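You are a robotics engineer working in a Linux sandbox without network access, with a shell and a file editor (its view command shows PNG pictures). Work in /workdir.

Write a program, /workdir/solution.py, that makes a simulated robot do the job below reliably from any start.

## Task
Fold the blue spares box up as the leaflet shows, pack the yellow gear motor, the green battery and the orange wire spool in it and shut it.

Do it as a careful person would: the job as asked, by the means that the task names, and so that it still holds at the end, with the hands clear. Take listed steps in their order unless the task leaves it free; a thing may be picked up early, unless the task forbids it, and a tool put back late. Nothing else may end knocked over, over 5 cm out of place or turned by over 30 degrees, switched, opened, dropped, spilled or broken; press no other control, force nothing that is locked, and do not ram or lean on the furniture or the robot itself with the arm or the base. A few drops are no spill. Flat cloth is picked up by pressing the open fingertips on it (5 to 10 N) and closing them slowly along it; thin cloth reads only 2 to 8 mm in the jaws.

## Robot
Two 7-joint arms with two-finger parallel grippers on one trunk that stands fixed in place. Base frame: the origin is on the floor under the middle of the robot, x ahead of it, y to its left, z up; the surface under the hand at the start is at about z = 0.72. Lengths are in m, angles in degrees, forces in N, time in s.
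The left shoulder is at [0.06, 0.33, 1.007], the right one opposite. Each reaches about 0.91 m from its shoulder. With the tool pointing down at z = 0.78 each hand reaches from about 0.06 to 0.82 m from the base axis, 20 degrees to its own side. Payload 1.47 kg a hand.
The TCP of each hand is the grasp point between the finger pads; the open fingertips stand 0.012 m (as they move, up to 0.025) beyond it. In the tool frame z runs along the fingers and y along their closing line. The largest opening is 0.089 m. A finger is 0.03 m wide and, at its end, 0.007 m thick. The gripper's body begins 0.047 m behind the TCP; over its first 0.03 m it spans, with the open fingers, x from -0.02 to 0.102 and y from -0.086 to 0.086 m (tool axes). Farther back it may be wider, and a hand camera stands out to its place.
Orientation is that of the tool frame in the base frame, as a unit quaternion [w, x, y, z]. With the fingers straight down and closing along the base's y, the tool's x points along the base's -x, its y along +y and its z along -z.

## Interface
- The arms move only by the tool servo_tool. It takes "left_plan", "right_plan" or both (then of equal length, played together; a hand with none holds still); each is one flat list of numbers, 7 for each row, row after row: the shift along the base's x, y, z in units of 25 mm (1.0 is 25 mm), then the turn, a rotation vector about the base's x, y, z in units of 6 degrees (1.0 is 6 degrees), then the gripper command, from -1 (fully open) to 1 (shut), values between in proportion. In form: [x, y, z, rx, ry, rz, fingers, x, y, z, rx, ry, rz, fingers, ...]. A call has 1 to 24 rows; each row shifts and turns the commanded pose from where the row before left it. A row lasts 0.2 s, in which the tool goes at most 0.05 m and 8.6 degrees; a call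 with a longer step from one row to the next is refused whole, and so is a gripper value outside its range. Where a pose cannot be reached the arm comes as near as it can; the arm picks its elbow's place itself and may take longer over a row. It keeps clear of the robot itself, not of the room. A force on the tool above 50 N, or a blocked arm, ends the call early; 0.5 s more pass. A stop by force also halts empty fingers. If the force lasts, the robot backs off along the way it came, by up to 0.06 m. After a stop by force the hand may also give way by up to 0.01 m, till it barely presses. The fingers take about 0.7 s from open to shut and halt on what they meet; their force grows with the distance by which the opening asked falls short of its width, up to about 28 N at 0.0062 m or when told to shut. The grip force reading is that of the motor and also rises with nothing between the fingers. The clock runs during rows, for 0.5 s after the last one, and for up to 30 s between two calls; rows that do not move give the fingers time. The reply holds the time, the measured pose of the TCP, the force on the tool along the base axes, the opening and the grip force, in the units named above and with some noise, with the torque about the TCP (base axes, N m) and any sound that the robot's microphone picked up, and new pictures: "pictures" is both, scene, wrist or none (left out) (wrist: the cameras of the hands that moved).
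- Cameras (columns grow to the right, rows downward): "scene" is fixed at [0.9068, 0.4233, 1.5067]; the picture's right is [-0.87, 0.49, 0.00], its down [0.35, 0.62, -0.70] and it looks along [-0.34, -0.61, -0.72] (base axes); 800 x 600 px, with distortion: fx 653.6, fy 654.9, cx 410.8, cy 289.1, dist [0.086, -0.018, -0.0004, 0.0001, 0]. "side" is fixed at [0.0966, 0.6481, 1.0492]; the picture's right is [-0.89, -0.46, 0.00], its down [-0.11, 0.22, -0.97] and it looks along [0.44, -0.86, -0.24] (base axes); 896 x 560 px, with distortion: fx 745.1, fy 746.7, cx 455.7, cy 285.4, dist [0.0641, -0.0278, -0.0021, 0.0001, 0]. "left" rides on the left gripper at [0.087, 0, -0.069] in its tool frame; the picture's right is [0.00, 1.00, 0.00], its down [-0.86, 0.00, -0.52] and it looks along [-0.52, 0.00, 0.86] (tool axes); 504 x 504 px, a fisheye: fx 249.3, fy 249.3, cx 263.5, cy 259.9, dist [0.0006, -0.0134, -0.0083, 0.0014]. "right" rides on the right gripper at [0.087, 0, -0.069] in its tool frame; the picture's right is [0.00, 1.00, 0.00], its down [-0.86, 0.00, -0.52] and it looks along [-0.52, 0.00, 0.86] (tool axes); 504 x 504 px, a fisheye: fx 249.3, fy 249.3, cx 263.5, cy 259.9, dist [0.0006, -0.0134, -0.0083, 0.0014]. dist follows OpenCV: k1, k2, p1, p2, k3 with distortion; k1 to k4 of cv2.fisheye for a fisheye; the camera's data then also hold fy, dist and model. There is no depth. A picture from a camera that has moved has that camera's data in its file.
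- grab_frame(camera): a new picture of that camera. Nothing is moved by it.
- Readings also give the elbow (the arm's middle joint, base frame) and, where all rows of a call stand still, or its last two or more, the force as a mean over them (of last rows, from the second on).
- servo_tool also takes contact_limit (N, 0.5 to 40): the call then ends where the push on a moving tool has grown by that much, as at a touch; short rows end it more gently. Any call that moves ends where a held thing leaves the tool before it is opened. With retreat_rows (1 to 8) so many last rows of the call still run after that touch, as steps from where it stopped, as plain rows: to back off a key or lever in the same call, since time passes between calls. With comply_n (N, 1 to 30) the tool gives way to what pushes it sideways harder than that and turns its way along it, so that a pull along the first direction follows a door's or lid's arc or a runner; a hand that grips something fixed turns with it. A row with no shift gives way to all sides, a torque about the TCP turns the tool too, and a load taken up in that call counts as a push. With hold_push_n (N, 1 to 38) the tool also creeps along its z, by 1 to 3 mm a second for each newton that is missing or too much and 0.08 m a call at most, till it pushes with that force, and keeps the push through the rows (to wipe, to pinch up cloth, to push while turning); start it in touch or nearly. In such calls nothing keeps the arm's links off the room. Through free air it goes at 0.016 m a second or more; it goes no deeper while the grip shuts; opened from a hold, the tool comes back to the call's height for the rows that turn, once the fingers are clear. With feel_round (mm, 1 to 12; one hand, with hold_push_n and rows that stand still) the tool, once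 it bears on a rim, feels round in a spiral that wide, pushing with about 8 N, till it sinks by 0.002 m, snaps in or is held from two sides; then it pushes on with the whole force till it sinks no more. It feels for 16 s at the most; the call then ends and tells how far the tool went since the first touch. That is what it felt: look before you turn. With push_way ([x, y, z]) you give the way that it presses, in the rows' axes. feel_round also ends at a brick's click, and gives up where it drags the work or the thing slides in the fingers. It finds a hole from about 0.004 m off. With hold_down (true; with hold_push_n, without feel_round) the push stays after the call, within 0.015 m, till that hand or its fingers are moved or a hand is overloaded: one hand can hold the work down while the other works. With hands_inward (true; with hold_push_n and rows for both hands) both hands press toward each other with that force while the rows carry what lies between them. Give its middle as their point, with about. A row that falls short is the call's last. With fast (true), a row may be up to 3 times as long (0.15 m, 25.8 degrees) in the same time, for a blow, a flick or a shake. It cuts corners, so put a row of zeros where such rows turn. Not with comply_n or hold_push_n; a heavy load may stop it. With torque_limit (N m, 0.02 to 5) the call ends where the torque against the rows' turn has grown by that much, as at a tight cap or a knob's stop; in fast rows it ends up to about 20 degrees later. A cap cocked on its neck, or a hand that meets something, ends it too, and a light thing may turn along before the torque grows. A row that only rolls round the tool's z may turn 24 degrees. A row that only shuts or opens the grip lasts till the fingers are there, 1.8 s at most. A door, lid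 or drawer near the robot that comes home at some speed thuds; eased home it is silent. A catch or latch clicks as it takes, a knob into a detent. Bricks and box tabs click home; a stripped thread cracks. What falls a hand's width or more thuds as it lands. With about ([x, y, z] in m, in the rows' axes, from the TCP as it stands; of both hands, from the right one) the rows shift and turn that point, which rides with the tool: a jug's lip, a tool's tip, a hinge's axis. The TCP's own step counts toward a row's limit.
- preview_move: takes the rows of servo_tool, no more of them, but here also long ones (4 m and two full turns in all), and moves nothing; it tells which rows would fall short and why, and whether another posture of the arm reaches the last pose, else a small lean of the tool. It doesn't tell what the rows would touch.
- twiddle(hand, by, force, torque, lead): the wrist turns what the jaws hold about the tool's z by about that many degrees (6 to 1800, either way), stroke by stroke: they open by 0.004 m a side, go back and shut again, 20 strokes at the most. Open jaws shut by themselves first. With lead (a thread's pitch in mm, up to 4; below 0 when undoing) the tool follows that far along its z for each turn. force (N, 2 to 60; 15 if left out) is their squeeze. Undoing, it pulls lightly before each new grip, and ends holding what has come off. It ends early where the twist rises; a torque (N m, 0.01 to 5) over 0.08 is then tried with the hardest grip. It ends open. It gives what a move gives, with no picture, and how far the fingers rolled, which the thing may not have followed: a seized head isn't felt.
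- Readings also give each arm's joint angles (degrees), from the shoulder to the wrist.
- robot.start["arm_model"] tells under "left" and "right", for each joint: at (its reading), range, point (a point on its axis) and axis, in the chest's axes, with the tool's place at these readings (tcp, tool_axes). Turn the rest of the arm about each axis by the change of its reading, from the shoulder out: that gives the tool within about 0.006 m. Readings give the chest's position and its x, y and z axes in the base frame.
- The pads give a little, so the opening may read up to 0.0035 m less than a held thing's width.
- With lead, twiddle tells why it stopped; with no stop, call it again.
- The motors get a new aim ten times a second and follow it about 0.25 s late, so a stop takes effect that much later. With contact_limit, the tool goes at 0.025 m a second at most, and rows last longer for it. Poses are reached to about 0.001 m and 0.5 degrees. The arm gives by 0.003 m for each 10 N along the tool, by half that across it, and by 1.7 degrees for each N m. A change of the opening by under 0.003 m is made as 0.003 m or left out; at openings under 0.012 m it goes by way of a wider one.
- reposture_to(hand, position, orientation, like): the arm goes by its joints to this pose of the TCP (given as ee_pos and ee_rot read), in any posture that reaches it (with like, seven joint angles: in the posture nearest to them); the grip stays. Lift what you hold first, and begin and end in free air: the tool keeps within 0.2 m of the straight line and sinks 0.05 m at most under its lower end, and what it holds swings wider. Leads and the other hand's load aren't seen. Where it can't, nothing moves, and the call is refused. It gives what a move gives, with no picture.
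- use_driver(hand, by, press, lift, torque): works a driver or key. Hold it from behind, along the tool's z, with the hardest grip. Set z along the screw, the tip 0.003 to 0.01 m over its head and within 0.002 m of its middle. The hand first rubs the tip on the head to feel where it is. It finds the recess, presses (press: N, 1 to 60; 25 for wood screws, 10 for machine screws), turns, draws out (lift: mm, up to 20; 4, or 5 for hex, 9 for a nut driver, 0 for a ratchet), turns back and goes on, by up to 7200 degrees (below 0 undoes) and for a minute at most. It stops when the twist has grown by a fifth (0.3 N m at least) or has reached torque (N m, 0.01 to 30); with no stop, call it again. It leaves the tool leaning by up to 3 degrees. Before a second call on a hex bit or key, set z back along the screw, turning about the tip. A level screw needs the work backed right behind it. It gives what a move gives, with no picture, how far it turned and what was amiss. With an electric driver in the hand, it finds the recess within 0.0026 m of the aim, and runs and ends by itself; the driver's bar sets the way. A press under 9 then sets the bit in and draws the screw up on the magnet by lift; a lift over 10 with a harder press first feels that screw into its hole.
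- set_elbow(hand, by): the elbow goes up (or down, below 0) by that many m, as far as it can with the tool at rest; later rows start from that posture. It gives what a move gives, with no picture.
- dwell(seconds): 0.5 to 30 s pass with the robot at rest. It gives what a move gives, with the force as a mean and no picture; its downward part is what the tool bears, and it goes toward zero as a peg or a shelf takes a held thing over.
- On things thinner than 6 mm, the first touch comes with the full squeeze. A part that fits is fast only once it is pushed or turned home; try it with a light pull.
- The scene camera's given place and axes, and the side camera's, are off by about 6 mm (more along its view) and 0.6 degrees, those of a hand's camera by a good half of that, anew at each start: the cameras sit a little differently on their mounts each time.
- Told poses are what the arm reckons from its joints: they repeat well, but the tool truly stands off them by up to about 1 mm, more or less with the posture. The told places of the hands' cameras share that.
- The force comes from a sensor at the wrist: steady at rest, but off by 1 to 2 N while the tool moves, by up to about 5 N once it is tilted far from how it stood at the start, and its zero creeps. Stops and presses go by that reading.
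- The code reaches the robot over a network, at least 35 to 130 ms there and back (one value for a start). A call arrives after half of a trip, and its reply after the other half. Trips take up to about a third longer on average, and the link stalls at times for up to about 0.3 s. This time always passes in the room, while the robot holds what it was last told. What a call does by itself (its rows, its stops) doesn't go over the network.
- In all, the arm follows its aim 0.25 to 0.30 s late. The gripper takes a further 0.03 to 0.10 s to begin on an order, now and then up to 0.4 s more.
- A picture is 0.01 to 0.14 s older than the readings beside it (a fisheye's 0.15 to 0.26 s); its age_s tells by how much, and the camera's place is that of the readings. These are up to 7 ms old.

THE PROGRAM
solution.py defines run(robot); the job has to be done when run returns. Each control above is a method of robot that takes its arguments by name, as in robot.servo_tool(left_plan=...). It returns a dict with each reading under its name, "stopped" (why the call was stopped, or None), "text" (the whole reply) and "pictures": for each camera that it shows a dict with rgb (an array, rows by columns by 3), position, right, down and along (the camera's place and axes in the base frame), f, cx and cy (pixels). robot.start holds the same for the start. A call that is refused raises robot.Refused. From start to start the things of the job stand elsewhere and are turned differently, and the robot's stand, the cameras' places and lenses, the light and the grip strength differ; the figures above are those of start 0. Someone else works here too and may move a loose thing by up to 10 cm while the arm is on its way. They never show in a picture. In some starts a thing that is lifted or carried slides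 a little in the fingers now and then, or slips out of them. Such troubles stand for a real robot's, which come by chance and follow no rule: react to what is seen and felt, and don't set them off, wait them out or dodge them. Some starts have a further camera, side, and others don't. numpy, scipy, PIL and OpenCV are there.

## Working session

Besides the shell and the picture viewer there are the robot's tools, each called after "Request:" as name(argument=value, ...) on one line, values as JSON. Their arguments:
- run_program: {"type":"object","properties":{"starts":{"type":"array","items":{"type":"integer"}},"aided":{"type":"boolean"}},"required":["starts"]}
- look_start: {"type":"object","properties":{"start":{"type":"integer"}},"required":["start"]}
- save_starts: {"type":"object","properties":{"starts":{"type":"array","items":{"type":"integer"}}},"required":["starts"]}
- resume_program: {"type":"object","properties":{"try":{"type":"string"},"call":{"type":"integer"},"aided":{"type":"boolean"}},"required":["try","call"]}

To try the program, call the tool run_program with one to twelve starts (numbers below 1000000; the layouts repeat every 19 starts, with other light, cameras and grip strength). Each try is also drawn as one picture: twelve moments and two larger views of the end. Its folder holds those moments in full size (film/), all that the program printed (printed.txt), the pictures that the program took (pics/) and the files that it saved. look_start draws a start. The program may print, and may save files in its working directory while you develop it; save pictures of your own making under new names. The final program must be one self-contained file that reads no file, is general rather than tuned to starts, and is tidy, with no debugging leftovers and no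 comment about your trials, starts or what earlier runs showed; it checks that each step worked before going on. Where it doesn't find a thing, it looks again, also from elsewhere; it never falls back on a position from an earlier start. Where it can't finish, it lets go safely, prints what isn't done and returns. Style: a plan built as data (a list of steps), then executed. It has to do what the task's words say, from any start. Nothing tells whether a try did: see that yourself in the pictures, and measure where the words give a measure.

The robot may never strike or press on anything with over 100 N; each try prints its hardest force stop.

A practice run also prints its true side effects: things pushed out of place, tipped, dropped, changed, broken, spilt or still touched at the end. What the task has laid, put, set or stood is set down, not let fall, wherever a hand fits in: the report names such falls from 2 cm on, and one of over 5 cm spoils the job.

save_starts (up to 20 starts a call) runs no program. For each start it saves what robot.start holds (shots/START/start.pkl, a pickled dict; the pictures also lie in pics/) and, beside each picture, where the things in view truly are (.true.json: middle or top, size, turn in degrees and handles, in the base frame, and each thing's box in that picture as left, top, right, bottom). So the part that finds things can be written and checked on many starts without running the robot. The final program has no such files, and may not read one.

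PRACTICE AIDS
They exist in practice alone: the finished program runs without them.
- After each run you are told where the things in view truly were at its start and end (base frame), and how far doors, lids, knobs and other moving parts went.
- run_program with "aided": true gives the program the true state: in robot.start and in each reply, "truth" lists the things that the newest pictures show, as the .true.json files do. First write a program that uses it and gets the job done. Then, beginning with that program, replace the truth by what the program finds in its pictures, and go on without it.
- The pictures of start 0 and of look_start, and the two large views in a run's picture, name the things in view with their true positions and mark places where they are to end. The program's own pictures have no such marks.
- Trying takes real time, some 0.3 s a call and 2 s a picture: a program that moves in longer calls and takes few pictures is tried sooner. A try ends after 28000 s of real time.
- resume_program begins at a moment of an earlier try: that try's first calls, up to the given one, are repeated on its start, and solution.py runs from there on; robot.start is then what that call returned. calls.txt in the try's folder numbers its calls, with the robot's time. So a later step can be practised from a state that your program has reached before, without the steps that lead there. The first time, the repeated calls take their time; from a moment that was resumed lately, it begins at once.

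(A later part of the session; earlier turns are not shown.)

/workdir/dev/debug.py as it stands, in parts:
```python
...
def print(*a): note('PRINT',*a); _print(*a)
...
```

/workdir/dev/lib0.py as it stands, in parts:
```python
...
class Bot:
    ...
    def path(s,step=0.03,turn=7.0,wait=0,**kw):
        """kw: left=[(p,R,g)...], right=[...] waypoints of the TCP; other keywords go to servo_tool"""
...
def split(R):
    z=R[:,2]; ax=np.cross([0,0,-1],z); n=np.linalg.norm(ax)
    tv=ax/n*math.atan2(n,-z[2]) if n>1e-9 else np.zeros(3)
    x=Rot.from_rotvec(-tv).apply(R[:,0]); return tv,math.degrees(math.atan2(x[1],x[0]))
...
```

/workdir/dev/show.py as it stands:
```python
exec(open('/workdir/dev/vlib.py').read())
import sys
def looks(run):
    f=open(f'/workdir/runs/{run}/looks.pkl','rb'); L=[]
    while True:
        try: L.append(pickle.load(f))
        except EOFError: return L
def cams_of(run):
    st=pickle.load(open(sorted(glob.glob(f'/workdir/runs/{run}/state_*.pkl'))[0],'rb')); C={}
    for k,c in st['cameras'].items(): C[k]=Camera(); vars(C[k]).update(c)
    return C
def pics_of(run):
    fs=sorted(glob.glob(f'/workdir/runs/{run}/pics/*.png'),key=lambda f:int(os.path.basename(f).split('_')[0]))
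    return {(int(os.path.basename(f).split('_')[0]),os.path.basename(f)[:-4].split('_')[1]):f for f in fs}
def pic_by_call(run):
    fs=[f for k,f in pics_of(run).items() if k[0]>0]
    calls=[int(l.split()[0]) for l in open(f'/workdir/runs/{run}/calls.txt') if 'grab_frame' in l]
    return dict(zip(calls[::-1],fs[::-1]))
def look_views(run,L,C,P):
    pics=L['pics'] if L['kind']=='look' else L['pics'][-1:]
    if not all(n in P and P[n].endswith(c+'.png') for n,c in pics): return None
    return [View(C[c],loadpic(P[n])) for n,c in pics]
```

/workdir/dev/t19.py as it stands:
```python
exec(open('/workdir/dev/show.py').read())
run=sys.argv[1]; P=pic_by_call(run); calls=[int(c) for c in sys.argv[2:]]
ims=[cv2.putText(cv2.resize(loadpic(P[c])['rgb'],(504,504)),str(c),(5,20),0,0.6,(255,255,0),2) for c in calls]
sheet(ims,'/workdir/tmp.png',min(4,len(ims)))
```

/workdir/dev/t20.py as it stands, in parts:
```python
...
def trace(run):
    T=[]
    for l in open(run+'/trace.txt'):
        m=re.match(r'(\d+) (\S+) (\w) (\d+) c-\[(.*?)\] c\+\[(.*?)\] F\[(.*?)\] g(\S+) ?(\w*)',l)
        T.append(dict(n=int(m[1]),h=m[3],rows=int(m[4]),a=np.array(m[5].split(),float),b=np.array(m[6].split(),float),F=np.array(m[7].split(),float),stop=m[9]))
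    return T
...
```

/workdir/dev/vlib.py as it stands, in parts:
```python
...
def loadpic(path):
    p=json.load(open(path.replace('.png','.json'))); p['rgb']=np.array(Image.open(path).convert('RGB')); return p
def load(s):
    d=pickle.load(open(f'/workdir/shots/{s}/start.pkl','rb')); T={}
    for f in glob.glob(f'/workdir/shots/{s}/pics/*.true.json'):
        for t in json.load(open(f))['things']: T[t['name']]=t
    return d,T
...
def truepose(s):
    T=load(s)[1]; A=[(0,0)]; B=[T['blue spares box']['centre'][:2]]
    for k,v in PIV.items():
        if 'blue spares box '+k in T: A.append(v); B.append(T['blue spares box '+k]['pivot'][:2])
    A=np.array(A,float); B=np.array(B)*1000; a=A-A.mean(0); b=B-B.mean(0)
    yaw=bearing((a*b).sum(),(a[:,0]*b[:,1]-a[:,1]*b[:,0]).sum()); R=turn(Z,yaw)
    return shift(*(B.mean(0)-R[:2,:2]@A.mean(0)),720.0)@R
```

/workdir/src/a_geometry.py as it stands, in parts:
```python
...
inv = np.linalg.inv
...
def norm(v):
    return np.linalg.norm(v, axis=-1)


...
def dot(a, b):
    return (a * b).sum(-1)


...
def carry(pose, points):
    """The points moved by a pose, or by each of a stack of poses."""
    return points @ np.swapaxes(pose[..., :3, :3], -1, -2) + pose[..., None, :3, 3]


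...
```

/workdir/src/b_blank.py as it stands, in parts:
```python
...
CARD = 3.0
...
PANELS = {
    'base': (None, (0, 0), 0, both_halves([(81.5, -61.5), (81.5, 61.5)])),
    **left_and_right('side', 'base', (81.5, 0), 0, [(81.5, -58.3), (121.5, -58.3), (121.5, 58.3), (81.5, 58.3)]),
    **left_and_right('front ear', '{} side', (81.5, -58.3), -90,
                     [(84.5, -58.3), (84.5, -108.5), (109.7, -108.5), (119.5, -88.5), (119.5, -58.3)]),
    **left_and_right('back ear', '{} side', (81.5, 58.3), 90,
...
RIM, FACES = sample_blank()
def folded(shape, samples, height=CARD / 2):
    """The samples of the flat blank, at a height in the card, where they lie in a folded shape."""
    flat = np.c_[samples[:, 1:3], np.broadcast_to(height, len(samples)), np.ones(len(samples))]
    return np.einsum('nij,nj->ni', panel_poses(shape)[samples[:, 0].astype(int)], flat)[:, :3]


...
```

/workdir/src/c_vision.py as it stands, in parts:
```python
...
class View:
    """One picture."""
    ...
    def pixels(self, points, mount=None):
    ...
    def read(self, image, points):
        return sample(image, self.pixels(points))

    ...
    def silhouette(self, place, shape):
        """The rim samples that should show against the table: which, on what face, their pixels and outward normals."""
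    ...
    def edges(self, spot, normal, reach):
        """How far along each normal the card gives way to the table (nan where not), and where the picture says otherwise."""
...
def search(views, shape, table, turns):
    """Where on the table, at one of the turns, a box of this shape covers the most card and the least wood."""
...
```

```bash
cd /workdir && cat dev/t21.py; cat dev/vlib.py; for s in 9 14; do grep -A60 'STEP pack the yellow' runs/055_start$s/log.txt | cut -c1-170 | grep -v ' look \| over '; done
```

```text
exec(open('dev/t20.py').read().split("if __name__")[0])
R=[]
for run in sorted(glob.glob('runs/055*')):
    L=open(run+'/log.txt').read().split('\n'); T=trace(run); step=None; c=0
    for i,l in enumerate(L):
        if ' STEP ' in l: step=l.split('STEP ')[1]
        if ' crew ' in l: c=int(l.split()[0]); crew=l
        if ' look ' in l and step and re.match('fold the (left|right) side',step) and c:
            n=int(l.split()[0]); W=[t for t in T if c<t['n']<n and t['h']==crew.split()[3][0] and -60<t['a'][0]<-10]
            key=step.split()[2][0].upper(); m=re.search(key+r'S \d+/(\d+)\S* .FE -?\d+/(-?\d+)',l); c=0
            if m and int(m[1])>80: R.append((int(m[1]),m[2],run[9:],crew.split()[3][0],' '.join('%.0f:%.0f(%.0f,%.0f)'%(np.degrees(np.arctan2(t['a'][2]-1.5,t['a'][0]))+2.9,t['F']@(.55,0,.83),*t['F'][::2]) for t in W)))
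for r in sorted(R): print(*r)
import glob,json,pickle,os,time
from PIL import Image
src=''.join(open('/workdir/src/'+f).read() for f in sorted(os.listdir('/workdir/src')) if f.endswith('.py'))
exec(compile(src,'all.py','exec'))
np.set_printoptions(suppress=True,linewidth=200,precision=2)
def loadpic(path):
    p=json.load(open(path.replace('.png','.json'))); p['rgb']=np.array(Image.open(path).convert('RGB')); return p
def load(s):
    d=pickle.load(open(f'/workdir/shots/{s}/start.pkl','rb')); T={}
    for f in glob.glob(f'/workdir/shots/{s}/pics/*.true.json'):
        for t in json.load(open(f))['things']: T[t['name']]=t
    return d,T
def runviews(run,lo=0,hi=10**6,cams=None):
    cams=cams if cams is not None else {}
    V=[]
    for f in sorted(glob.glob(f'/workdir/runs/{run}/pics/*.png'),key=lambda f:int(os.path.basename(f).split('_')[0])):
        n,c=os.path.basename(f)[:-4].split('_')
        if lo<=int(n)<=hi and c!='side':
            v=View(cams.setdefault(c,Camera()),loadpic(f)); v.name=c; v.n=int(n); V.append(v)
    return V,cams
def xyyaw(p): return np.array([*p[:3,3],bearing(p[0,0],p[1,0])])
def draw(view,place,shape,scale=2,crop=True):
    im=cv2.resize(view.lens['rgb'],None,fx=scale,fy=scale,interpolation=cv2.INTER_CUBIC)
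    w,f,sp,n=view.silhouette(place,shape); off,ag=view.edges(sp,n,2)
    for p,o,a in zip(sp,off,ag): cv2.circle(im,tuple(np.int32(np.rint((p+0.5)*scale-0.5))),1,(0,255,0) if np.isfinite(o) else (255,0,0) if a else (255,255,0),-1)
    if crop and len(sp):
        c=(sp.min(0)+sp.max(0))/2*scale; r=(sp.max(0)-sp.min(0)).max()/2*scale+20
        im=cv2.warpAffine(im,np.float32([[250/r,0,250-c[0]*250/r],[0,250/r,250-c[1]*250/r]]),(500,500),flags=cv2.INTER_AREA)
    return im
def sheet(ims,path,n=4):
    ims=list(ims)
    while len(ims)%n: ims.append(ims[0]*0)
    cv2.imwrite(path,np.vstack([np.hstack(ims[i:i+n]) for i in range(0,len(ims),n)])[...,::-1])
MID={'front wall':(0,-82.1),'wall top':(0,-105.9),'inner wall':(0,-129),'back wall':(0,82),'lid':(0,159),'lid flap':(0,232.5)}
PIV={'front wall':(0,-61.5),'wall top':(0,-102.5),'inner wall':(0,-109.3),'back wall':(0,61.5),'lid':(0,102.6),'lid flap':(0,215.5)}
for sd,sg in (('left',-1),('right',1)):
    PIV.update({sd+' side':(81.5*sg,0),sd+' front ear':(102.6*sg,-58.3),sd+' back ear':(102.6*sg,58.3),sd+' lid wing':(77*sg,159.4)})
def truepose(s):
    T=load(s)[1]; A=[(0,0)]; B=[T['blue spares box']['centre'][:2]]
    for k,v in PIV.items():
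        if 'blue spares box '+k in T: A.append(v); B.append(T['blue spares box '+k]['pivot'][:2])
    A=np.array(A,float); B=np.array(B)*1000; a=A-A.mean(0); b=B-B.mean(0)
    yaw=bearing((a*b).sum(),(a[:,0]*b[:,1]-a[:,1]*b[:,0]).sum()); R=turn(Z,yaw)
    return shift(*(B.mean(0)-R[:2,:2]@A.mean(0)),720.0)@R
 596  1078 STEP pack the yellow gear motor
 596  1078   crew left   merit [0.8] None  hold F 
 600  1087   part yellow [ 471.8 -215.2  -51.5] (array([ 473., -215.,  735.]), -52.0) 
 603  1092   part yellow [ 472.8 -214.7  -54.5] (array([ 473., -215.,  735.]), -52.0) 
 605  1095   part yellow [ 471.8 -214.7  -50.5] (array([ 473., -215.,  735.]), -52.0) 
 625  1132   part yellow [ 485.5  204.6 -161.5] (array([486., 205., 734.]), -160.0) 
 625  1132 STEP pack the green battery
 625  1132   crew right flip  merit [1.] None  hold F 
 629  1139   part green  [ 523.6 -283.6  -51.5] (array([ 525., -283.,  733.]), -142.0) 
 632  1146   part green  [ 524.6 -285.6  -51.5] (array([ 525., -283.,  733.]), -142.0) 
 634  1149   part green  [ 524.6 -285.6  -51.5] (array([ 525., -283.,  733.]), -142.0) 
 654  1185   part green  [ 397.9  170.8 -158.5] (array([398., 171., 732.]), 111.0) 
 654  1185 STEP pack the orange wire spool
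 654  1185   crew right flip  merit [1.] None  hold F 
 658  1191   part orange [ 575.4 -353.2    0.5] (array([ 578., -352.,  738.]), -142.0) 
 661  1198   part orange [ 575.4 -352.7    0.5] (array([ 578., -352.,  738.]), -142.0) 
 663  1201   part orange [ 575.9 -353.2  -23. ] (array([ 578., -352.,  738.]), -142.0) 
 668  1214    !! stopped in row 21 (right hand): the held thing left the tool; the commanded pose is now the measured one
 680  1228   part orange None (array([323., -51., 734.]), -175.0) 
 683  1233   part orange None (array([323., -51., 734.]), -175.0) 
 683  1233 PRINT pack the orange wire spool: the right arm was stopped: stopped in row 21 (right hand): the held thing left the tool; the commanded pose is now the measur
 683  1233   crew right   merit [1.] None  hold F 
 687  1241   part orange [318.9 -51.5   0.5] (array([323., -51., 734.]), -175.0) 
 690  1246   part orange [322.9 -51.    0.5] (array([323., -51., 734.]), -175.0) 
 692  1248   part orange [326.4 -49.5 -24. ] (array([323., -51., 734.]), -175.0) 
 697  1259    !! stopped in row 5 (right hand): the held thing left the tool; the commanded pose is now the measured one
 709  1271   part orange None (array([280., -11., 734.]), -145.0) 
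 712  1277   part orange None (array([280., -11., 734.]), -145.0) 
 712  1277 PRINT pack the orange wire spool: the right arm was stopped: stopped in row 5 (right hand): the held thing left the tool; the commanded pose is now the measure
 712  1277   crew right flip  merit [1.] None  hold F 
 716  1285   part orange [276.6 -12.8   0.5] (array([280., -11., 734.]), -145.0) 
 719  1290   part orange [279.6 -10.3  -0.5] (array([280., -11., 734.]), -145.0) 
 721  1293   part orange [282.6  -9.8 -13. ] (array([280., -11., 734.]), -145.0) 
 741  1326   part orange [435.4 184.2   0.5] (array([438., 186., 737.]), -154.0) 
 741  1326 STEP shut the lid
 741  1326   crew right   merit [0.6] None  hold F 
 774  1390 PRINT shut the lid: the tuck does not go in
 774  1390   crew right  mirror merit [0.7] None  hold F 
 812  1474 END real 2595
 688  1196 STEP pack the yellow gear motor
 688  1196   crew right   merit [1.] None  hold F 
 692  1203   part yellow [545.6 -76.4 -58. ] (array([545., -76., 735.]), -58.0) 
 695  1209   part yellow [545.6 -76.4 -55.5] (array([545., -76., 735.]), -58.0) 
 697  1212   part yellow [545.1 -76.4 -57. ] (array([545., -76., 735.]), -58.0) 
 722  1268   part yellow None (array([545., -77., 735.]), -58.0) 
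 725  1274   part yellow None (array([545., -77., 735.]), -58.0) 
 725  1274 PRINT pack the yellow gear motor: the part does not come to rest where it should
 725  1274   crew right flip  merit [1.] None  hold F 
 729  1283   part yellow [545.6 -77.9 -58. ] (array([545., -77., 735.]), -58.0) 
 732  1288   part yellow [546.1 -77.4 -60. ] (array([545., -77., 735.]), -58.0) 
 734  1291   part yellow [546.1 -76.9 -59. ] (array([545., -77., 735.]), -58.0) 
 753  1325   part yellow [451.  174.3   3.5] (array([450., 176., 734.]), 4.0) 
 753  1325 STEP pack the green battery
 753  1325   crew right   merit [1.] None  hold F 
 757  1331   part green  [ 589.2 -149.9  -58. ] (array([ 589., -150.,  733.]), -148.0) 
 760  1338   part green  [ 590.7 -151.9  -58. ] (array([ 589., -150.,  733.]), -148.0) 
 762  1341   part green  [ 590.7 -152.4  -58. ] (array([ 589., -150.,  733.]), -148.0) 
 782  1379   part green  [ 350.3  168.5 -177. ] (array([350., 170., 732.]), -87.0) 
 782  1379 STEP pack the orange wire spool
 782  1379   crew right   merit [1.] None  hold F 
 786  1386   part orange [ 633.3 -223.8    0.5] (array([ 634., -224.,  738.]), -148.0) 
 789  1394   part orange [ 633.8 -224.8    0.5] (array([ 634., -224.,  738.]), -148.0) 
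 791  1396   part orange None (array([ 634., -224.,  738.]), -148.0) 
 801  1410   part orange None (array([ 634., -224.,  738.]), -148.0) 
 804  1415   part orange None (array([ 634., -224.,  738.]), -148.0) 
 804  1415 PRINT pack the orange wire spool: the orange wire spool is not where it was
 804  1415   crew right flip  merit [1.] None  hold F 
 808  1423   part orange [ 633.8 -224.8   -8.5] (array([ 634., -224.,  738.]), -148.0) 
 811  1428   part orange [ 634.8 -224.3  -19.5] (array([ 634., -224.,  738.]), -148.0) 
 813  1431   part orange None (array([ 634., -224.,  738.]), -148.0) 
 823  1442   part orange None (array([ 634., -224.,  738.]), -148.0) 
 826  1447   part orange None (array([ 634., -224.,  738.]), -148.0) 
 826  1447 PRINT pack the orange wire spool: the orange wire spool is not where it was
 826  1447   crew right   merit [1.] None  hold F 
 830  1455   part orange [ 633.3 -224.3   -7. ] (array([ 634., -224.,  738.]), -148.0) 
 833  1462   part orange [ 633.8 -225.3    0.5] (array([ 634., -224.,  738.]), -148.0) 
 835  1465   part orange [ 633.3 -224.3  -14. ] (array([ 634., -224.,  738.]), -148.0) 
 855  1503   part orange [400.7 171.8   0.5] (array([403., 174., 737.]), -109.0) 
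 855  1503 STEP shut the lid
 855  1503   crew right  mirror merit [0.8] None  hold F 
 892  1582 END real 2779
```

```bash
cd /workdir && grep -n -B3 -A3 'blocked' runs/055_start13/log.txt | cut -c1-220 | head -30; python3 - <<'E'
import re,glob,sys
sys.argv=['x']
exec(open('dev/t20.py').read().split("if __name__")[0])
# forces at the end of ear sweeps
for run in sorted(glob.glob('runs/055*')):
    L=open(run+'/log.txt').read().split('\n'); T=trace(run); out=[]
    for i,l in enumerate(L):
        if ' STEP ' in l: step=l.split('STEP ')[1]
        if ' crew ' in l and 'ear' in step:
            c=int(l.split()[0]); W=[t for t in T if c<t['n']<c+12 and t['rows']==24]
            if W: out.append('%.1f'%np.linalg.norm(W[0]['F']))
    print(run[9:],out)
E
```

```text
74- 592  1027   over left [128   6] [ 17  35  -2  83   1  60 136]
75- 604  1045   look [592.4  78.  719.9   1.3] err[ 0.8  0.4 -0.1 -0.3] [461   4] RS 88/90? RFE 91/90 RBE 91/98? LS 90/90 LFE 93/90 LBE 90/96 FW 93/89 WT 85/84 IW 95/95 BW 8/11? lid 9/5 RW 94/94? LW 93/92 tuck 78/66
76- 607  1049   over right [114   9] [39 52  1 63 29 47 22]
77: 614  1061    !! stopped in row 4 (right hand): the arm was blocked (hand on something outside); the commanded pose is now the measured one
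78- 621  1067   look [592.7  78.2 719.9   1.2] err[ 0.3  0.4 -0.1 -0.1] [476   3] RS 88/90? RFE 91/90 RBE 91/98? LS 90/90 LFE 93/90 LBE 90/96 FW 93/89 WT 85/84 IW 95/95 BW 7/11? lid 11/5 RW 94/94? LW 93/92 tuck 79/66
79: 621  1067 PRINT fold the tuck: the right arm was stopped: stopped in row 4 (right hand): the arm was blocked (hand on something outside); the commanded pose is now the measured one
80- 621  1067   slide None 2.5s
81- 624  1075   over right [114   7] [39 52  1 63 30 48 21]
82: 631  1086    !! stopped in row 4 (right hand): the arm was blocked (hand on something outside); the commanded pose is now the measured one
83- 638  1092   look [593.1  78.5 719.9   1.3] err[ 0.5  0.3 -0.1 -0.2] [473   2] RS 88/90? RFE 91/90 RBE 91/98? LS 90/90 LFE 93/90 LBE 90/96 FW 93/89 WT 85/84 IW 95/95 BW 8/11? lid 10/5 RW 94/94? LW 93/92 tuck 80/66
84: 638  1092 PRINT fold the tuck: the right arm was stopped: stopped in row 4 (right hand): the arm was blocked (hand on something outside); the commanded pose is now the measured one
85- 638  1092   slide None 2.5s
86- 641  1100   over right [143   7] [ 52  53  -1  62 -30  48 158]
87: 648  1112    !! stopped in row 4 (right hand): the arm was blocked (hand on something outside); the commanded pose is now the measured one
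88- 655  1120   look [593.5  78.8 719.9   1.7] err[ 0.3  0.1 -0.1 -0.1] [498   2] RS 88/90? RFE 91/90 RBE 91/98? LS 90/90 LFE 93/90 LBE 90/96 FW 93/89 WT 85/84 IW 95/95 BW 12/11? lid 5/5 RW 94/94? LW 93/86 tuck 81/66
89: 655  1120 PRINT fold the tuck: the right arm was stopped: stopped in row 4 (right hand): the arm was blocked (hand on something outside); the commanded pose is now the measured one
90: 655  1120 PRINT Stopped because the right arm was stopped: stopped in row 4 (right hand): the arm was blocked (hand on something outside); the commanded pose is now the measured one. Not done: fold the tuck; stand th
91- 655  1120 END real 1926
start1 ['0.6', '0.3', '0.6', '0.7']
start10 ['0.7', '0.6', '0.4', '0.9']
start13 ['0.7', '0.6', '0.5', '0.5']
start14 ['0.7', '0.5', '0.6', '0.7']
start15 ['0.9', '1.1', '1.1', '0.7']
start16 ['1.1', '0.7', '0.5', '0.5']
start17 ['0.8', '0.7', '0.8', '0.7']
start3 []
start4 ['12.5', '0.8', '0.6', '0.4']
start6 ['0.4', '0.6', '0.6', '0.8']
start7 ['0.6', '0.9', '0.4', '0.9']
start9 ['0.8', '0.8', '1.0', '0.8']
```

```bash
cd /workdir && awk '$1>=608 && $1<=615' runs/055_start13/trace.txt; grep -A4 'STEP fold the tuck' runs/055_start13/log.txt | cut -c1-200;  awk '$1>=560 && $1<=575' runs/055_start13/trace.txt; python3 dev/t19.py 055_start14 786 789 791 801 811 813 835 855
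```

```text
608 1050.6 r 3 c-[-69.   15.9  55.1] c+[-68.8 -14.1  55.2] F[-0.2 -0.1  0. ] g0.0 
609 1053.0 r 9 c-[-68.2  16.   11.7] c+[-68.  -14.   11.8] F[-0.1 -0.1  0.1] g0.0 
610 1054.8 r 7 c-[-67.9  15.9   4.9] c+[-67.7 -14.1   5. ] F[-0.1 -0.   0.9] g0.0 STOP
611 1056.2 r 4 c-[-67.4  15.    3.7] c+[-67.2 -15.    3.8] F[-2.9  3.5  8.7] g0.0 
612 1057.5 r 4 c-[-67.4  15.    2.8] c+[-67.1 -15.    3.1] F[-6.   6.8 21.6] g0.0 
613 1058.9 r 4 c-[-67.5  14.9   2.7] c+[-67.2 -15.1   3.3] F[-3.5  4.4 29.9] g0.0 
614 1060.8 r 4 c-[-67.5  14.8   4.3] c+[-67.4 -15.2   5. ] F[ 1.6 -0.5 31.5] g0.0 STOP
615 1061.8 r 2 c-[573.4 224.3 738.9] c+[603.4 225.2 739. ] F[ 0.1 -0.   0. ] g0.0 
 548   949 STEP fold the tuck
 551   953   over right [112   2] [41 57  2 54 30 65 -1]
 558   964   crew left   merit [0.5] [ 0.5  0.  -0.9]  hold F [ 0.1 -0.4 32.3]
 588  1017   look [592.2 118.7 719.9  31.7] err[-0.6  0.9 -0.1  0.3] [434   6] RS 88/90? RFE 91/90? RBE 91/98? LS 90/90 LFE 93/90 LBE 90/96 FW 93/89 WT 85/84 IW 95/95 BW 10/11? lid 6/5 RW 94/94 LW 93/
 588  1017 PRINT fold the tuck: the tuck stands at 78 degrees
560 970.2 l 2 c-[ 41.8   0.2 109.3] c+[ 71.7   0.2 110.1] F[ 0.1 -0.1  0.3] g0.0 
561 971.4 l 3 c-[42.5 -0.1 54.8] c+[72.5 -0.1 55.6] F[0.1 0.1 0. ] g0.0 
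562 974.0 l 10 c-[42.3 -0.3  4.9] c+[72.3 -0.3  5.7] F[0.2 0.4 0. ] g0.0 
563 975.0 l 2 c-[42.3 -0.3  5.1] c+[72.3 -0.4  5.9] F[0.  0.4 0.1] g0.0 
564 976.5 l 6 c-[42.3 -0.1  0.2] c+[72.3 -0.2  1. ] F[-0.2  0.1 -0. ] g0.0 STOP
565 977.9 l 4 c-[37.3 -0.5  0.1] c+[67.3 -0.6  0.9] F[-0.   0.1  0. ] g0.0 
566 979.3 l 4 c-[36.5 -0.2 -0.4] c+[66.4 -0.1  0.5] F[5.7 1.1 3.6] g0.0 
567 980.7 l 4 c-[36.5 -0.1 -0.3] c+[66.5  0.1  0.7] F[9.8 0.3 2.8] g0.0 
568 982.1 l 4 c-[36.4 -0.2 -0.3] c+[66.4  0.2  0.9] F[14.2 -0.5  1.9] g0.0 
569 983.2 l 3 c-[36.4 -0.2 -0.4] c+[66.3  0.2  1. ] F[17.8 -0.5  2.9] g0.0 
570 984.6 l 4 c-[36.3 -0.1  0.9] c+[66.3  0.3  2.3] F[17.2 -1.6 -0.2] g0.0 
571 986.1 l 4 c-[35.7 -0.1  3.6] c+[65.7  0.3  5. ] F[16.3 -1.7 -0.8] g0.0 
572 987.5 l 4 c-[34.3 -0.1 10. ] c+[64.3  0.4 11.4] F[17.4 -1.5  0.3] g0.0 
573 988.9 l 4 c-[31.5  0.  16.4] c+[61.5  0.4 17.7] F[17.1 -0.1  4.3] g0.0 
574 990.2 l 4 c-[24.5 -0.4 24. ] c+[54.5 -0.3 25. ] F[11.8  1.1  6.6] g0.0 
575 992.6 l 9 c-[-0.3  0.6 23.8] c+[29.7  0.8 24.8] F[ 4.3 -0.8 -1.2] g0.0 
```

View /workdir/tmp.png

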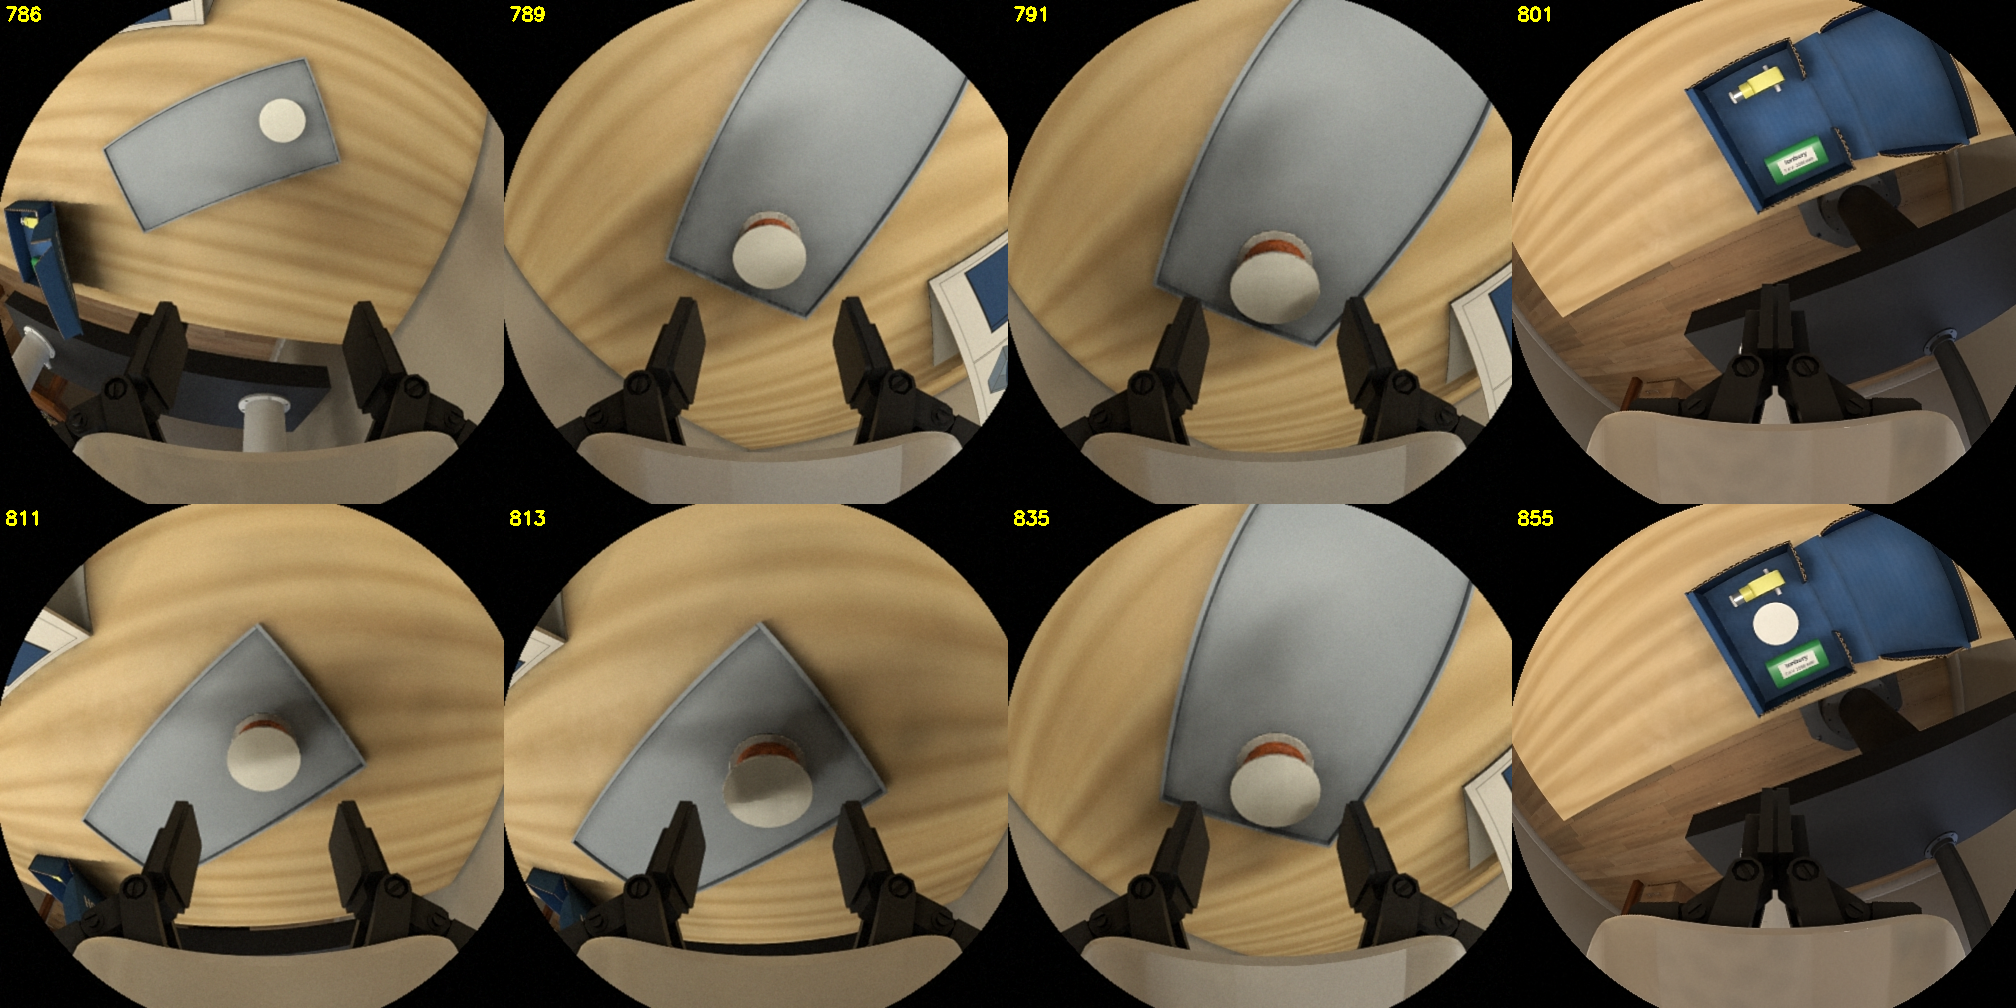

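```bash
cd /workdir && python3 - <<'E'
import re,glob,sys
sys.argv=['x']
exec(open('dev/t20.py').read().split("if __name__")[0])
for run in sorted(glob.glob('runs/055*')):
    L=open(run+'/log.txt').read().split('\n'); T=trace(run); err=None; step=''
    for i,l in enumerate(L):
        if ' STEP ' in l: step=l.split('STEP ')[1]
        if ' look ' in l:
            m=re.search(r'err\[.*?\]',l); err=m and m[0]
        if ' crew ' in l and step.startswith('roll'):
            c=int(l.split()[0]); W=[t for t in T if c<t['n']<c+60 and t['h']==l.split()[3][0]]
            touch=[t['a'][0] for t in W if t['F'][0]>7 and t['a'][2]<4]
            home=[t for t in W if -45<t['a'][0]<-30 and t['a'][2]<14]
            push=[t for t in W if -60<t['a'][0]<-30 and t['a'][2]<14]
            print(run[9:],err,touch[:1],'home',home and home[-1]['b'],'maxF',push and min(push,key=lambda t:t['F'][0])['F'],len(push)); break
E
```

```text
start1 err[-0.5 -1.6  0.2 -0.1] [np.float64(88.6)] home [] maxF [-5.8  0.4  2.8] 3
start10 err[ 0.4 -2.8  0.2 -0.1] [np.float64(87.6)] home [] maxF [-26.   -7.4  18.6] 11
start13 err[-1.4 -2.3 -0.1 -0.2] [np.float64(87.3)] home [-9.   7.5  2.7] maxF [-25.4  -6.2  19.3] 15
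start14 err[ 1.4 -2.8  0.2  0.1] [np.float64(87.1)] home [] maxF [] 0
start15 err[-0.3 -2.8  1.1  0.2] [np.float64(89.0)] home [] maxF [] 0
start16 err[-0.7 -1.8  0.2 -0.1] [np.float64(88.6)] home [-8.4  1.7  2.6] maxF [-21.8   0.4  12.4] 15
start17 err[-0.4 -3.9  0.5  0. ] [np.float64(87.3)] home [] maxF [-26.6  -3.1  15.2] 12
start4 err[-0.5 -2.4  0.1  0.5] [np.float64(87.8)] home [] maxF [] 0
start6 err[ 1.1 -1.9  0.1  0.3] [np.float64(88.1)] home [-8.4  3.7  2.3] maxF [-19.7  -1.2   9.4] 13
start7 err[ 0.3 -2.5  0.   0.1] [np.float64(87.5)] home [-8.9  3.3  2.6] maxF [-23.8  -2.9  15.4] 15
start9 err[-0.5 -2.7  0.2 -0.2] [np.float64(87.5)] home [-9.3  2.   2.4] maxF [-25.4   1.8   6.1] 15
```

```bash
cd /workdir && python3 - <<'E'
import re,glob,sys,collections,numpy as np
np.set_printoptions(suppress=True,precision=1)
E=collections.defaultdict(list)
for run in sorted(glob.glob('runs/055*')):
    step='survey'
    for l in open(run+'/log.txt'):
        if ' STEP ' in l: step=l.split('STEP ')[1].strip()
        m=re.search(r'err\[(.*?)\]',l)
        if m: E[step].append(np.array(m[1].split(),float))
for k,v in E.items(): print(k[:32].ljust(33),len(v),np.median(v,0),np.std(v,0))
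E
python3 - <<'E'
import json,glob
for s in (8,):
    T={}
    for f in glob.glob(f'/workdir/shots/{s}/pics/*.true.json'):
        for t in json.load(open(f))['things']: T[t['name']]=t
    for k in ('blue spares box','blue spares box inner wall','blue spares box front wall','blue spares box lid flap'): print({a:b for a,b in T.get(k,{}).items() if a not in('box',)})
E
```

```text
survey                            12 [-0.1 -2.2  0.2  0.1] [0.8 0.4 0.3 0.1]
fold the left side                23 [ 0.3 -2.3  0.1  0.1] [0.8 0.4 0.2 0.2]
fold the right side               15 [ 0.1 -2.4  0.2 -0.1] [0.7 0.3 0.3 0.2]
fold the right front ear in       12 [ 0.2 -2.2  0.2  0. ] [0.8 0.4 0.3 0.2]
fold the left front ear in        14 [ 0.1 -2.   0.2 -0.1] [0.8 0.7 0.3 0.2]
fold the right back ear in        12 [ 0.1 -2.1  0.2 -0.1] [0.5 1.1 0.3 0.2]
fold the left back ear in         16 [-0.2 -1.8  0.2 -0.1] [0.6 0.7 0.3 0.2]
square the right side             11 [-0.4 -1.7  0.2  0. ] [0.6 0.9 0.3 0.2]
square the left side              11 [-0.3 -1.8  0.2  0. ] [0.5 1.  0.3 0.3]
roll the front wall over and loc  33 [ 0.2 -2.2  0.2  0. ] [0.7 0.7 0.4 0.2]
fold the back wall up             19 [-0.2 -1.6  0.2 -0.1] [0.8 1.1 0.1 0.3]
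lay the lid back                  6 [ 0.2 -2.5  0.2  0.1] [1.  0.6 0.1 0.1]
fold the right wing               8 [ 0.6 -2.2  0.1  0.1] [1.  0.6 0.1 0.2]
fold the left wing                9 [ 0.  -1.3  0.2  0.1] [0.8 1.5 0.1 0.3]
fold the tuck                     10 [ 0.4  0.4 -0.1 -0.1] [0.7 0.9 0.1 0.2]
stand the back wall up again      6 [-0.6  1.5  0.2 -0.2] [1.  0.6 0.1 0.3]
pack the yellow gear motor        6 [-0.4  1.2  0.2  0.1] [0.9 0.5 0.1 0.3]
pack the green battery            6 [0.4 1.1 0.2 0.1] [0.7 0.5 0.1 0.2]
pack the orange wire spool        18 [0.3 1.1 0.2 0.2] [0.7 0.4 0.1 0.3]
shut the lid                      3 [-0.1  1.4  0.2 -0.3] [0.5 0.1 0.  0.1]
{'name': 'blue spares box', 'centre': [0.363, 0.038, 0.721], 'size': [0.163, 0.123, 0.003], 'yaw': -92.0, 'tilt': 0, 'foot_top_z': [0.72, 0.723]}
{}
{'name': 'blue spares box front wall', 'centre': [0.281, 0.041, 0.721], 'moves': 'turns', 'axis': [0.04, 1.0, 0.0], 'pivot': [0.301, 0.04, 0.721], 'now': -0.0, 'shut_open': [90.0, 0.0]}
{'name': 'blue spares box lid flap', 'centre': [0.594, 0.029, 0.721], 'handles': [[0.603, 0.029, 0.721]], 'moves': 'turns', 'axis': [-0.04, -1.0, 0.0], 'pivot': [0.578, 0.03, 0.721], 'now': 0.0, 'shut_open': [90.0, 0.0]}
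```

```bash
cd /workdir && cat > dev/t22.py <<'E'
exec(open('/workdir/dev/show.py').read())
import collections
R=collections.defaultdict(list); names=list(PANELS)
for run in sorted(glob.glob('/workdir/runs/055*')):
    run=os.path.basename(run); C=cams_of(run); P=pic_by_call(run)
    f=min(glob.glob(f'/workdir/runs/{run}/state_*.pkl'),key=lambda f:int(f.split('_')[-1][:-4])); n0=int(f.split('_')[-1][:-4]); st=pickle.load(open(f,'rb'))
    place=st['place']
    for c,p in P.items():
        cam=os.path.basename(p)[:-4].split('_')[1]
        if c<=n0 and c>14 and cam!='scene':
            v=View(C[cam],loadpic(p)); which,face,spot,normal=v.silhouette(place,{}); off=v.edges(spot,normal,5)[0]
            out=np.c_[RIM[:,4],-RIM[:,3]]
            moved=v.pixels(carry(place,folded({},np.c_[RIM[:,0],RIM[:,1:3]+out][which],CARD*face)))
            per=dot(moved-spot,normal)
            for w,o,q,fa in zip(which,off,per,face):
                if np.isfinite(o) and abs(q)>0.5: R[(names[int(RIM[w,0])],tuple(np.round(out[w]*np.sign(q),1)), round(RIM[w,2],1) if abs(RIM[w,4])<.01 else round(RIM[w,1],1) if abs(RIM[w,3])<.01 else None)].append(o/abs(q))
for k,v in R.items():
    if len(v)>30: print(k[0],[float(x) for x in k[1]],k[2],len(v),'%.2f'%np.median(v))
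E
python3 dev/t22.py
```

```text
left side [-1.0, 0.0] -121.5 2049 0.30
left front ear [-0.0, -1.0] -108.5 400 0.10
left front ear [-0.9, -0.4] None 358 0.43
left front ear [-1.0, 0.0] -119.5 582 0.50
right back ear [-0.0, 1.0] 108.5 441 -0.19
right back ear [0.9, 0.4] None 400 0.14
right back ear [1.0, 0.0] 119.5 557 0.44
inner wall [1.0, -0.1] None 570 -0.03
inner wall [-0.0, -1.0] -145.7 1078 -0.02
inner wall [0.8, -0.6] None 139 0.06
inner wall [-0.0, -1.0] -148.5 825 0.05
inner wall [-0.8, -0.6] None 142 0.15
inner wall [-1.0, -0.1] None 627 0.13
left wing [-0.5, -0.9] None 130 0.21
left wing [-0.8, -0.6] None 363 -0.20
left wing [-0.9, -0.4] None 351 -0.01
left wing [-1.0, 0.0] -109.0 779 0.38
left wing [-0.4, 0.9] None 346 -0.12
right side [1.0, -0.0] 121.5 1913 0.20
right front ear [0.0, -1.0] -108.5 358 0.19
right front ear [0.9, -0.4] None 314 0.28
right front ear [1.0, -0.0] 119.5 519 0.24
left back ear [0.0, 1.0] 108.5 428 -0.25
left back ear [-0.9, 0.4] None 394 0.35
left back ear [-1.0, -0.0] -119.5 591 0.49
lid [0.0, 1.0] 217.0 94 0.32
lid [-1.0, -0.0] -77.0 84 0.26
right wing [0.5, -0.9] None 135 0.18
right wing [0.8, -0.6] None 354 -0.38
right wing [0.9, -0.4] None 334 -0.16
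right wing [1.0, -0.0] 109.0 767 0.25
right wing [0.4, 0.9] None 384 -0.14
tuck [1.0, 0.3] None 483 0.20
tuck [-1.0, 0.3] None 451 0.37
wall top [1.0, 0.0] 78.0 46 -0.37
wall top [-1.0, 0.0] -78.0 34 -0.18
lid [1.0, -0.0] 77.0 99 0.24
tuck [0.0, 1.0] 249.7 1177 0.03
```

```bash
cd /workdir && cat > dev/t23.py <<'E'
exec(open('/workdir/dev/vlib.py').read())
import collections
R=collections.defaultdict(list)
for s in range(59):
    T=load(s)[1]
    if 'blue spares box' not in T: continue
    p=inv(truepose(s))
    for n,t in T.items():
        if n.startswith('blue'):
            for k in ('centre','pivot'):
                if k in t: R[n[16:],k].append(carry(p,np.array([t[k]])*1000)[0,:2])
for k,v in sorted(R.items()): print(k,len(v),np.mean(v,0))
E
python3 dev/t23.py
```

```text
('', 'centre') 59 [-0.02  0.04]
('back wall', 'centre') 59 [ 0.03 82.29]
('back wall', 'pivot') 59 [-0.07 61.59]
('front wall', 'centre') 52 [  0.01 -82.24]
('front wall', 'pivot') 52 [  0.02 -61.58]
('inner wall', 'centre') 28 [  -0.14 -129.54]
('inner wall', 'pivot') 28 [   0.08 -109.36]
('left back ear', 'centre') 52 [-101.83   81.52]
('left back ear', 'pivot') 52 [-102.76   58.17]
('left front ear', 'centre') 32 [-101.95  -83.91]
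('left front ear', 'pivot') 32 [-102.65  -58.24]
('left lid wing', 'centre') 36 [-91.96 161.78]
('left lid wing', 'pivot') 36 [-76.98 159.45]
('left side', 'centre') 53 [-102.17    0.04]
('left side', 'pivot') 53 [-81.54   0.09]
('lid', 'centre') 46 [ -0.03 159.3 ]
('lid', 'pivot') 46 [  0.03 102.6 ]
('lid flap', 'centre') 29 [  0.07 231.78]
('lid flap', 'pivot') 29 [  0.01 215.6 ]
('right back ear', 'centre') 54 [101.86  81.63]
('right back ear', 'pivot') 54 [102.68  58.21]
('right front ear', 'centre') 33 [102.04 -83.88]
('right front ear', 'pivot') 33 [102.73 -58.24]
('right lid wing', 'centre') 37 [ 92.19 161.84]
('right lid wing', 'pivot') 37 [ 77.05 159.37]
('right side', 'centre') 53 [102.22  -0.02]
('right side', 'pivot') 53 [81.49 -0.04]
('wall top', 'centre') 36 [  -0.02 -106.16]
('wall top', 'pivot') 36 [   0.07 -102.48]
```

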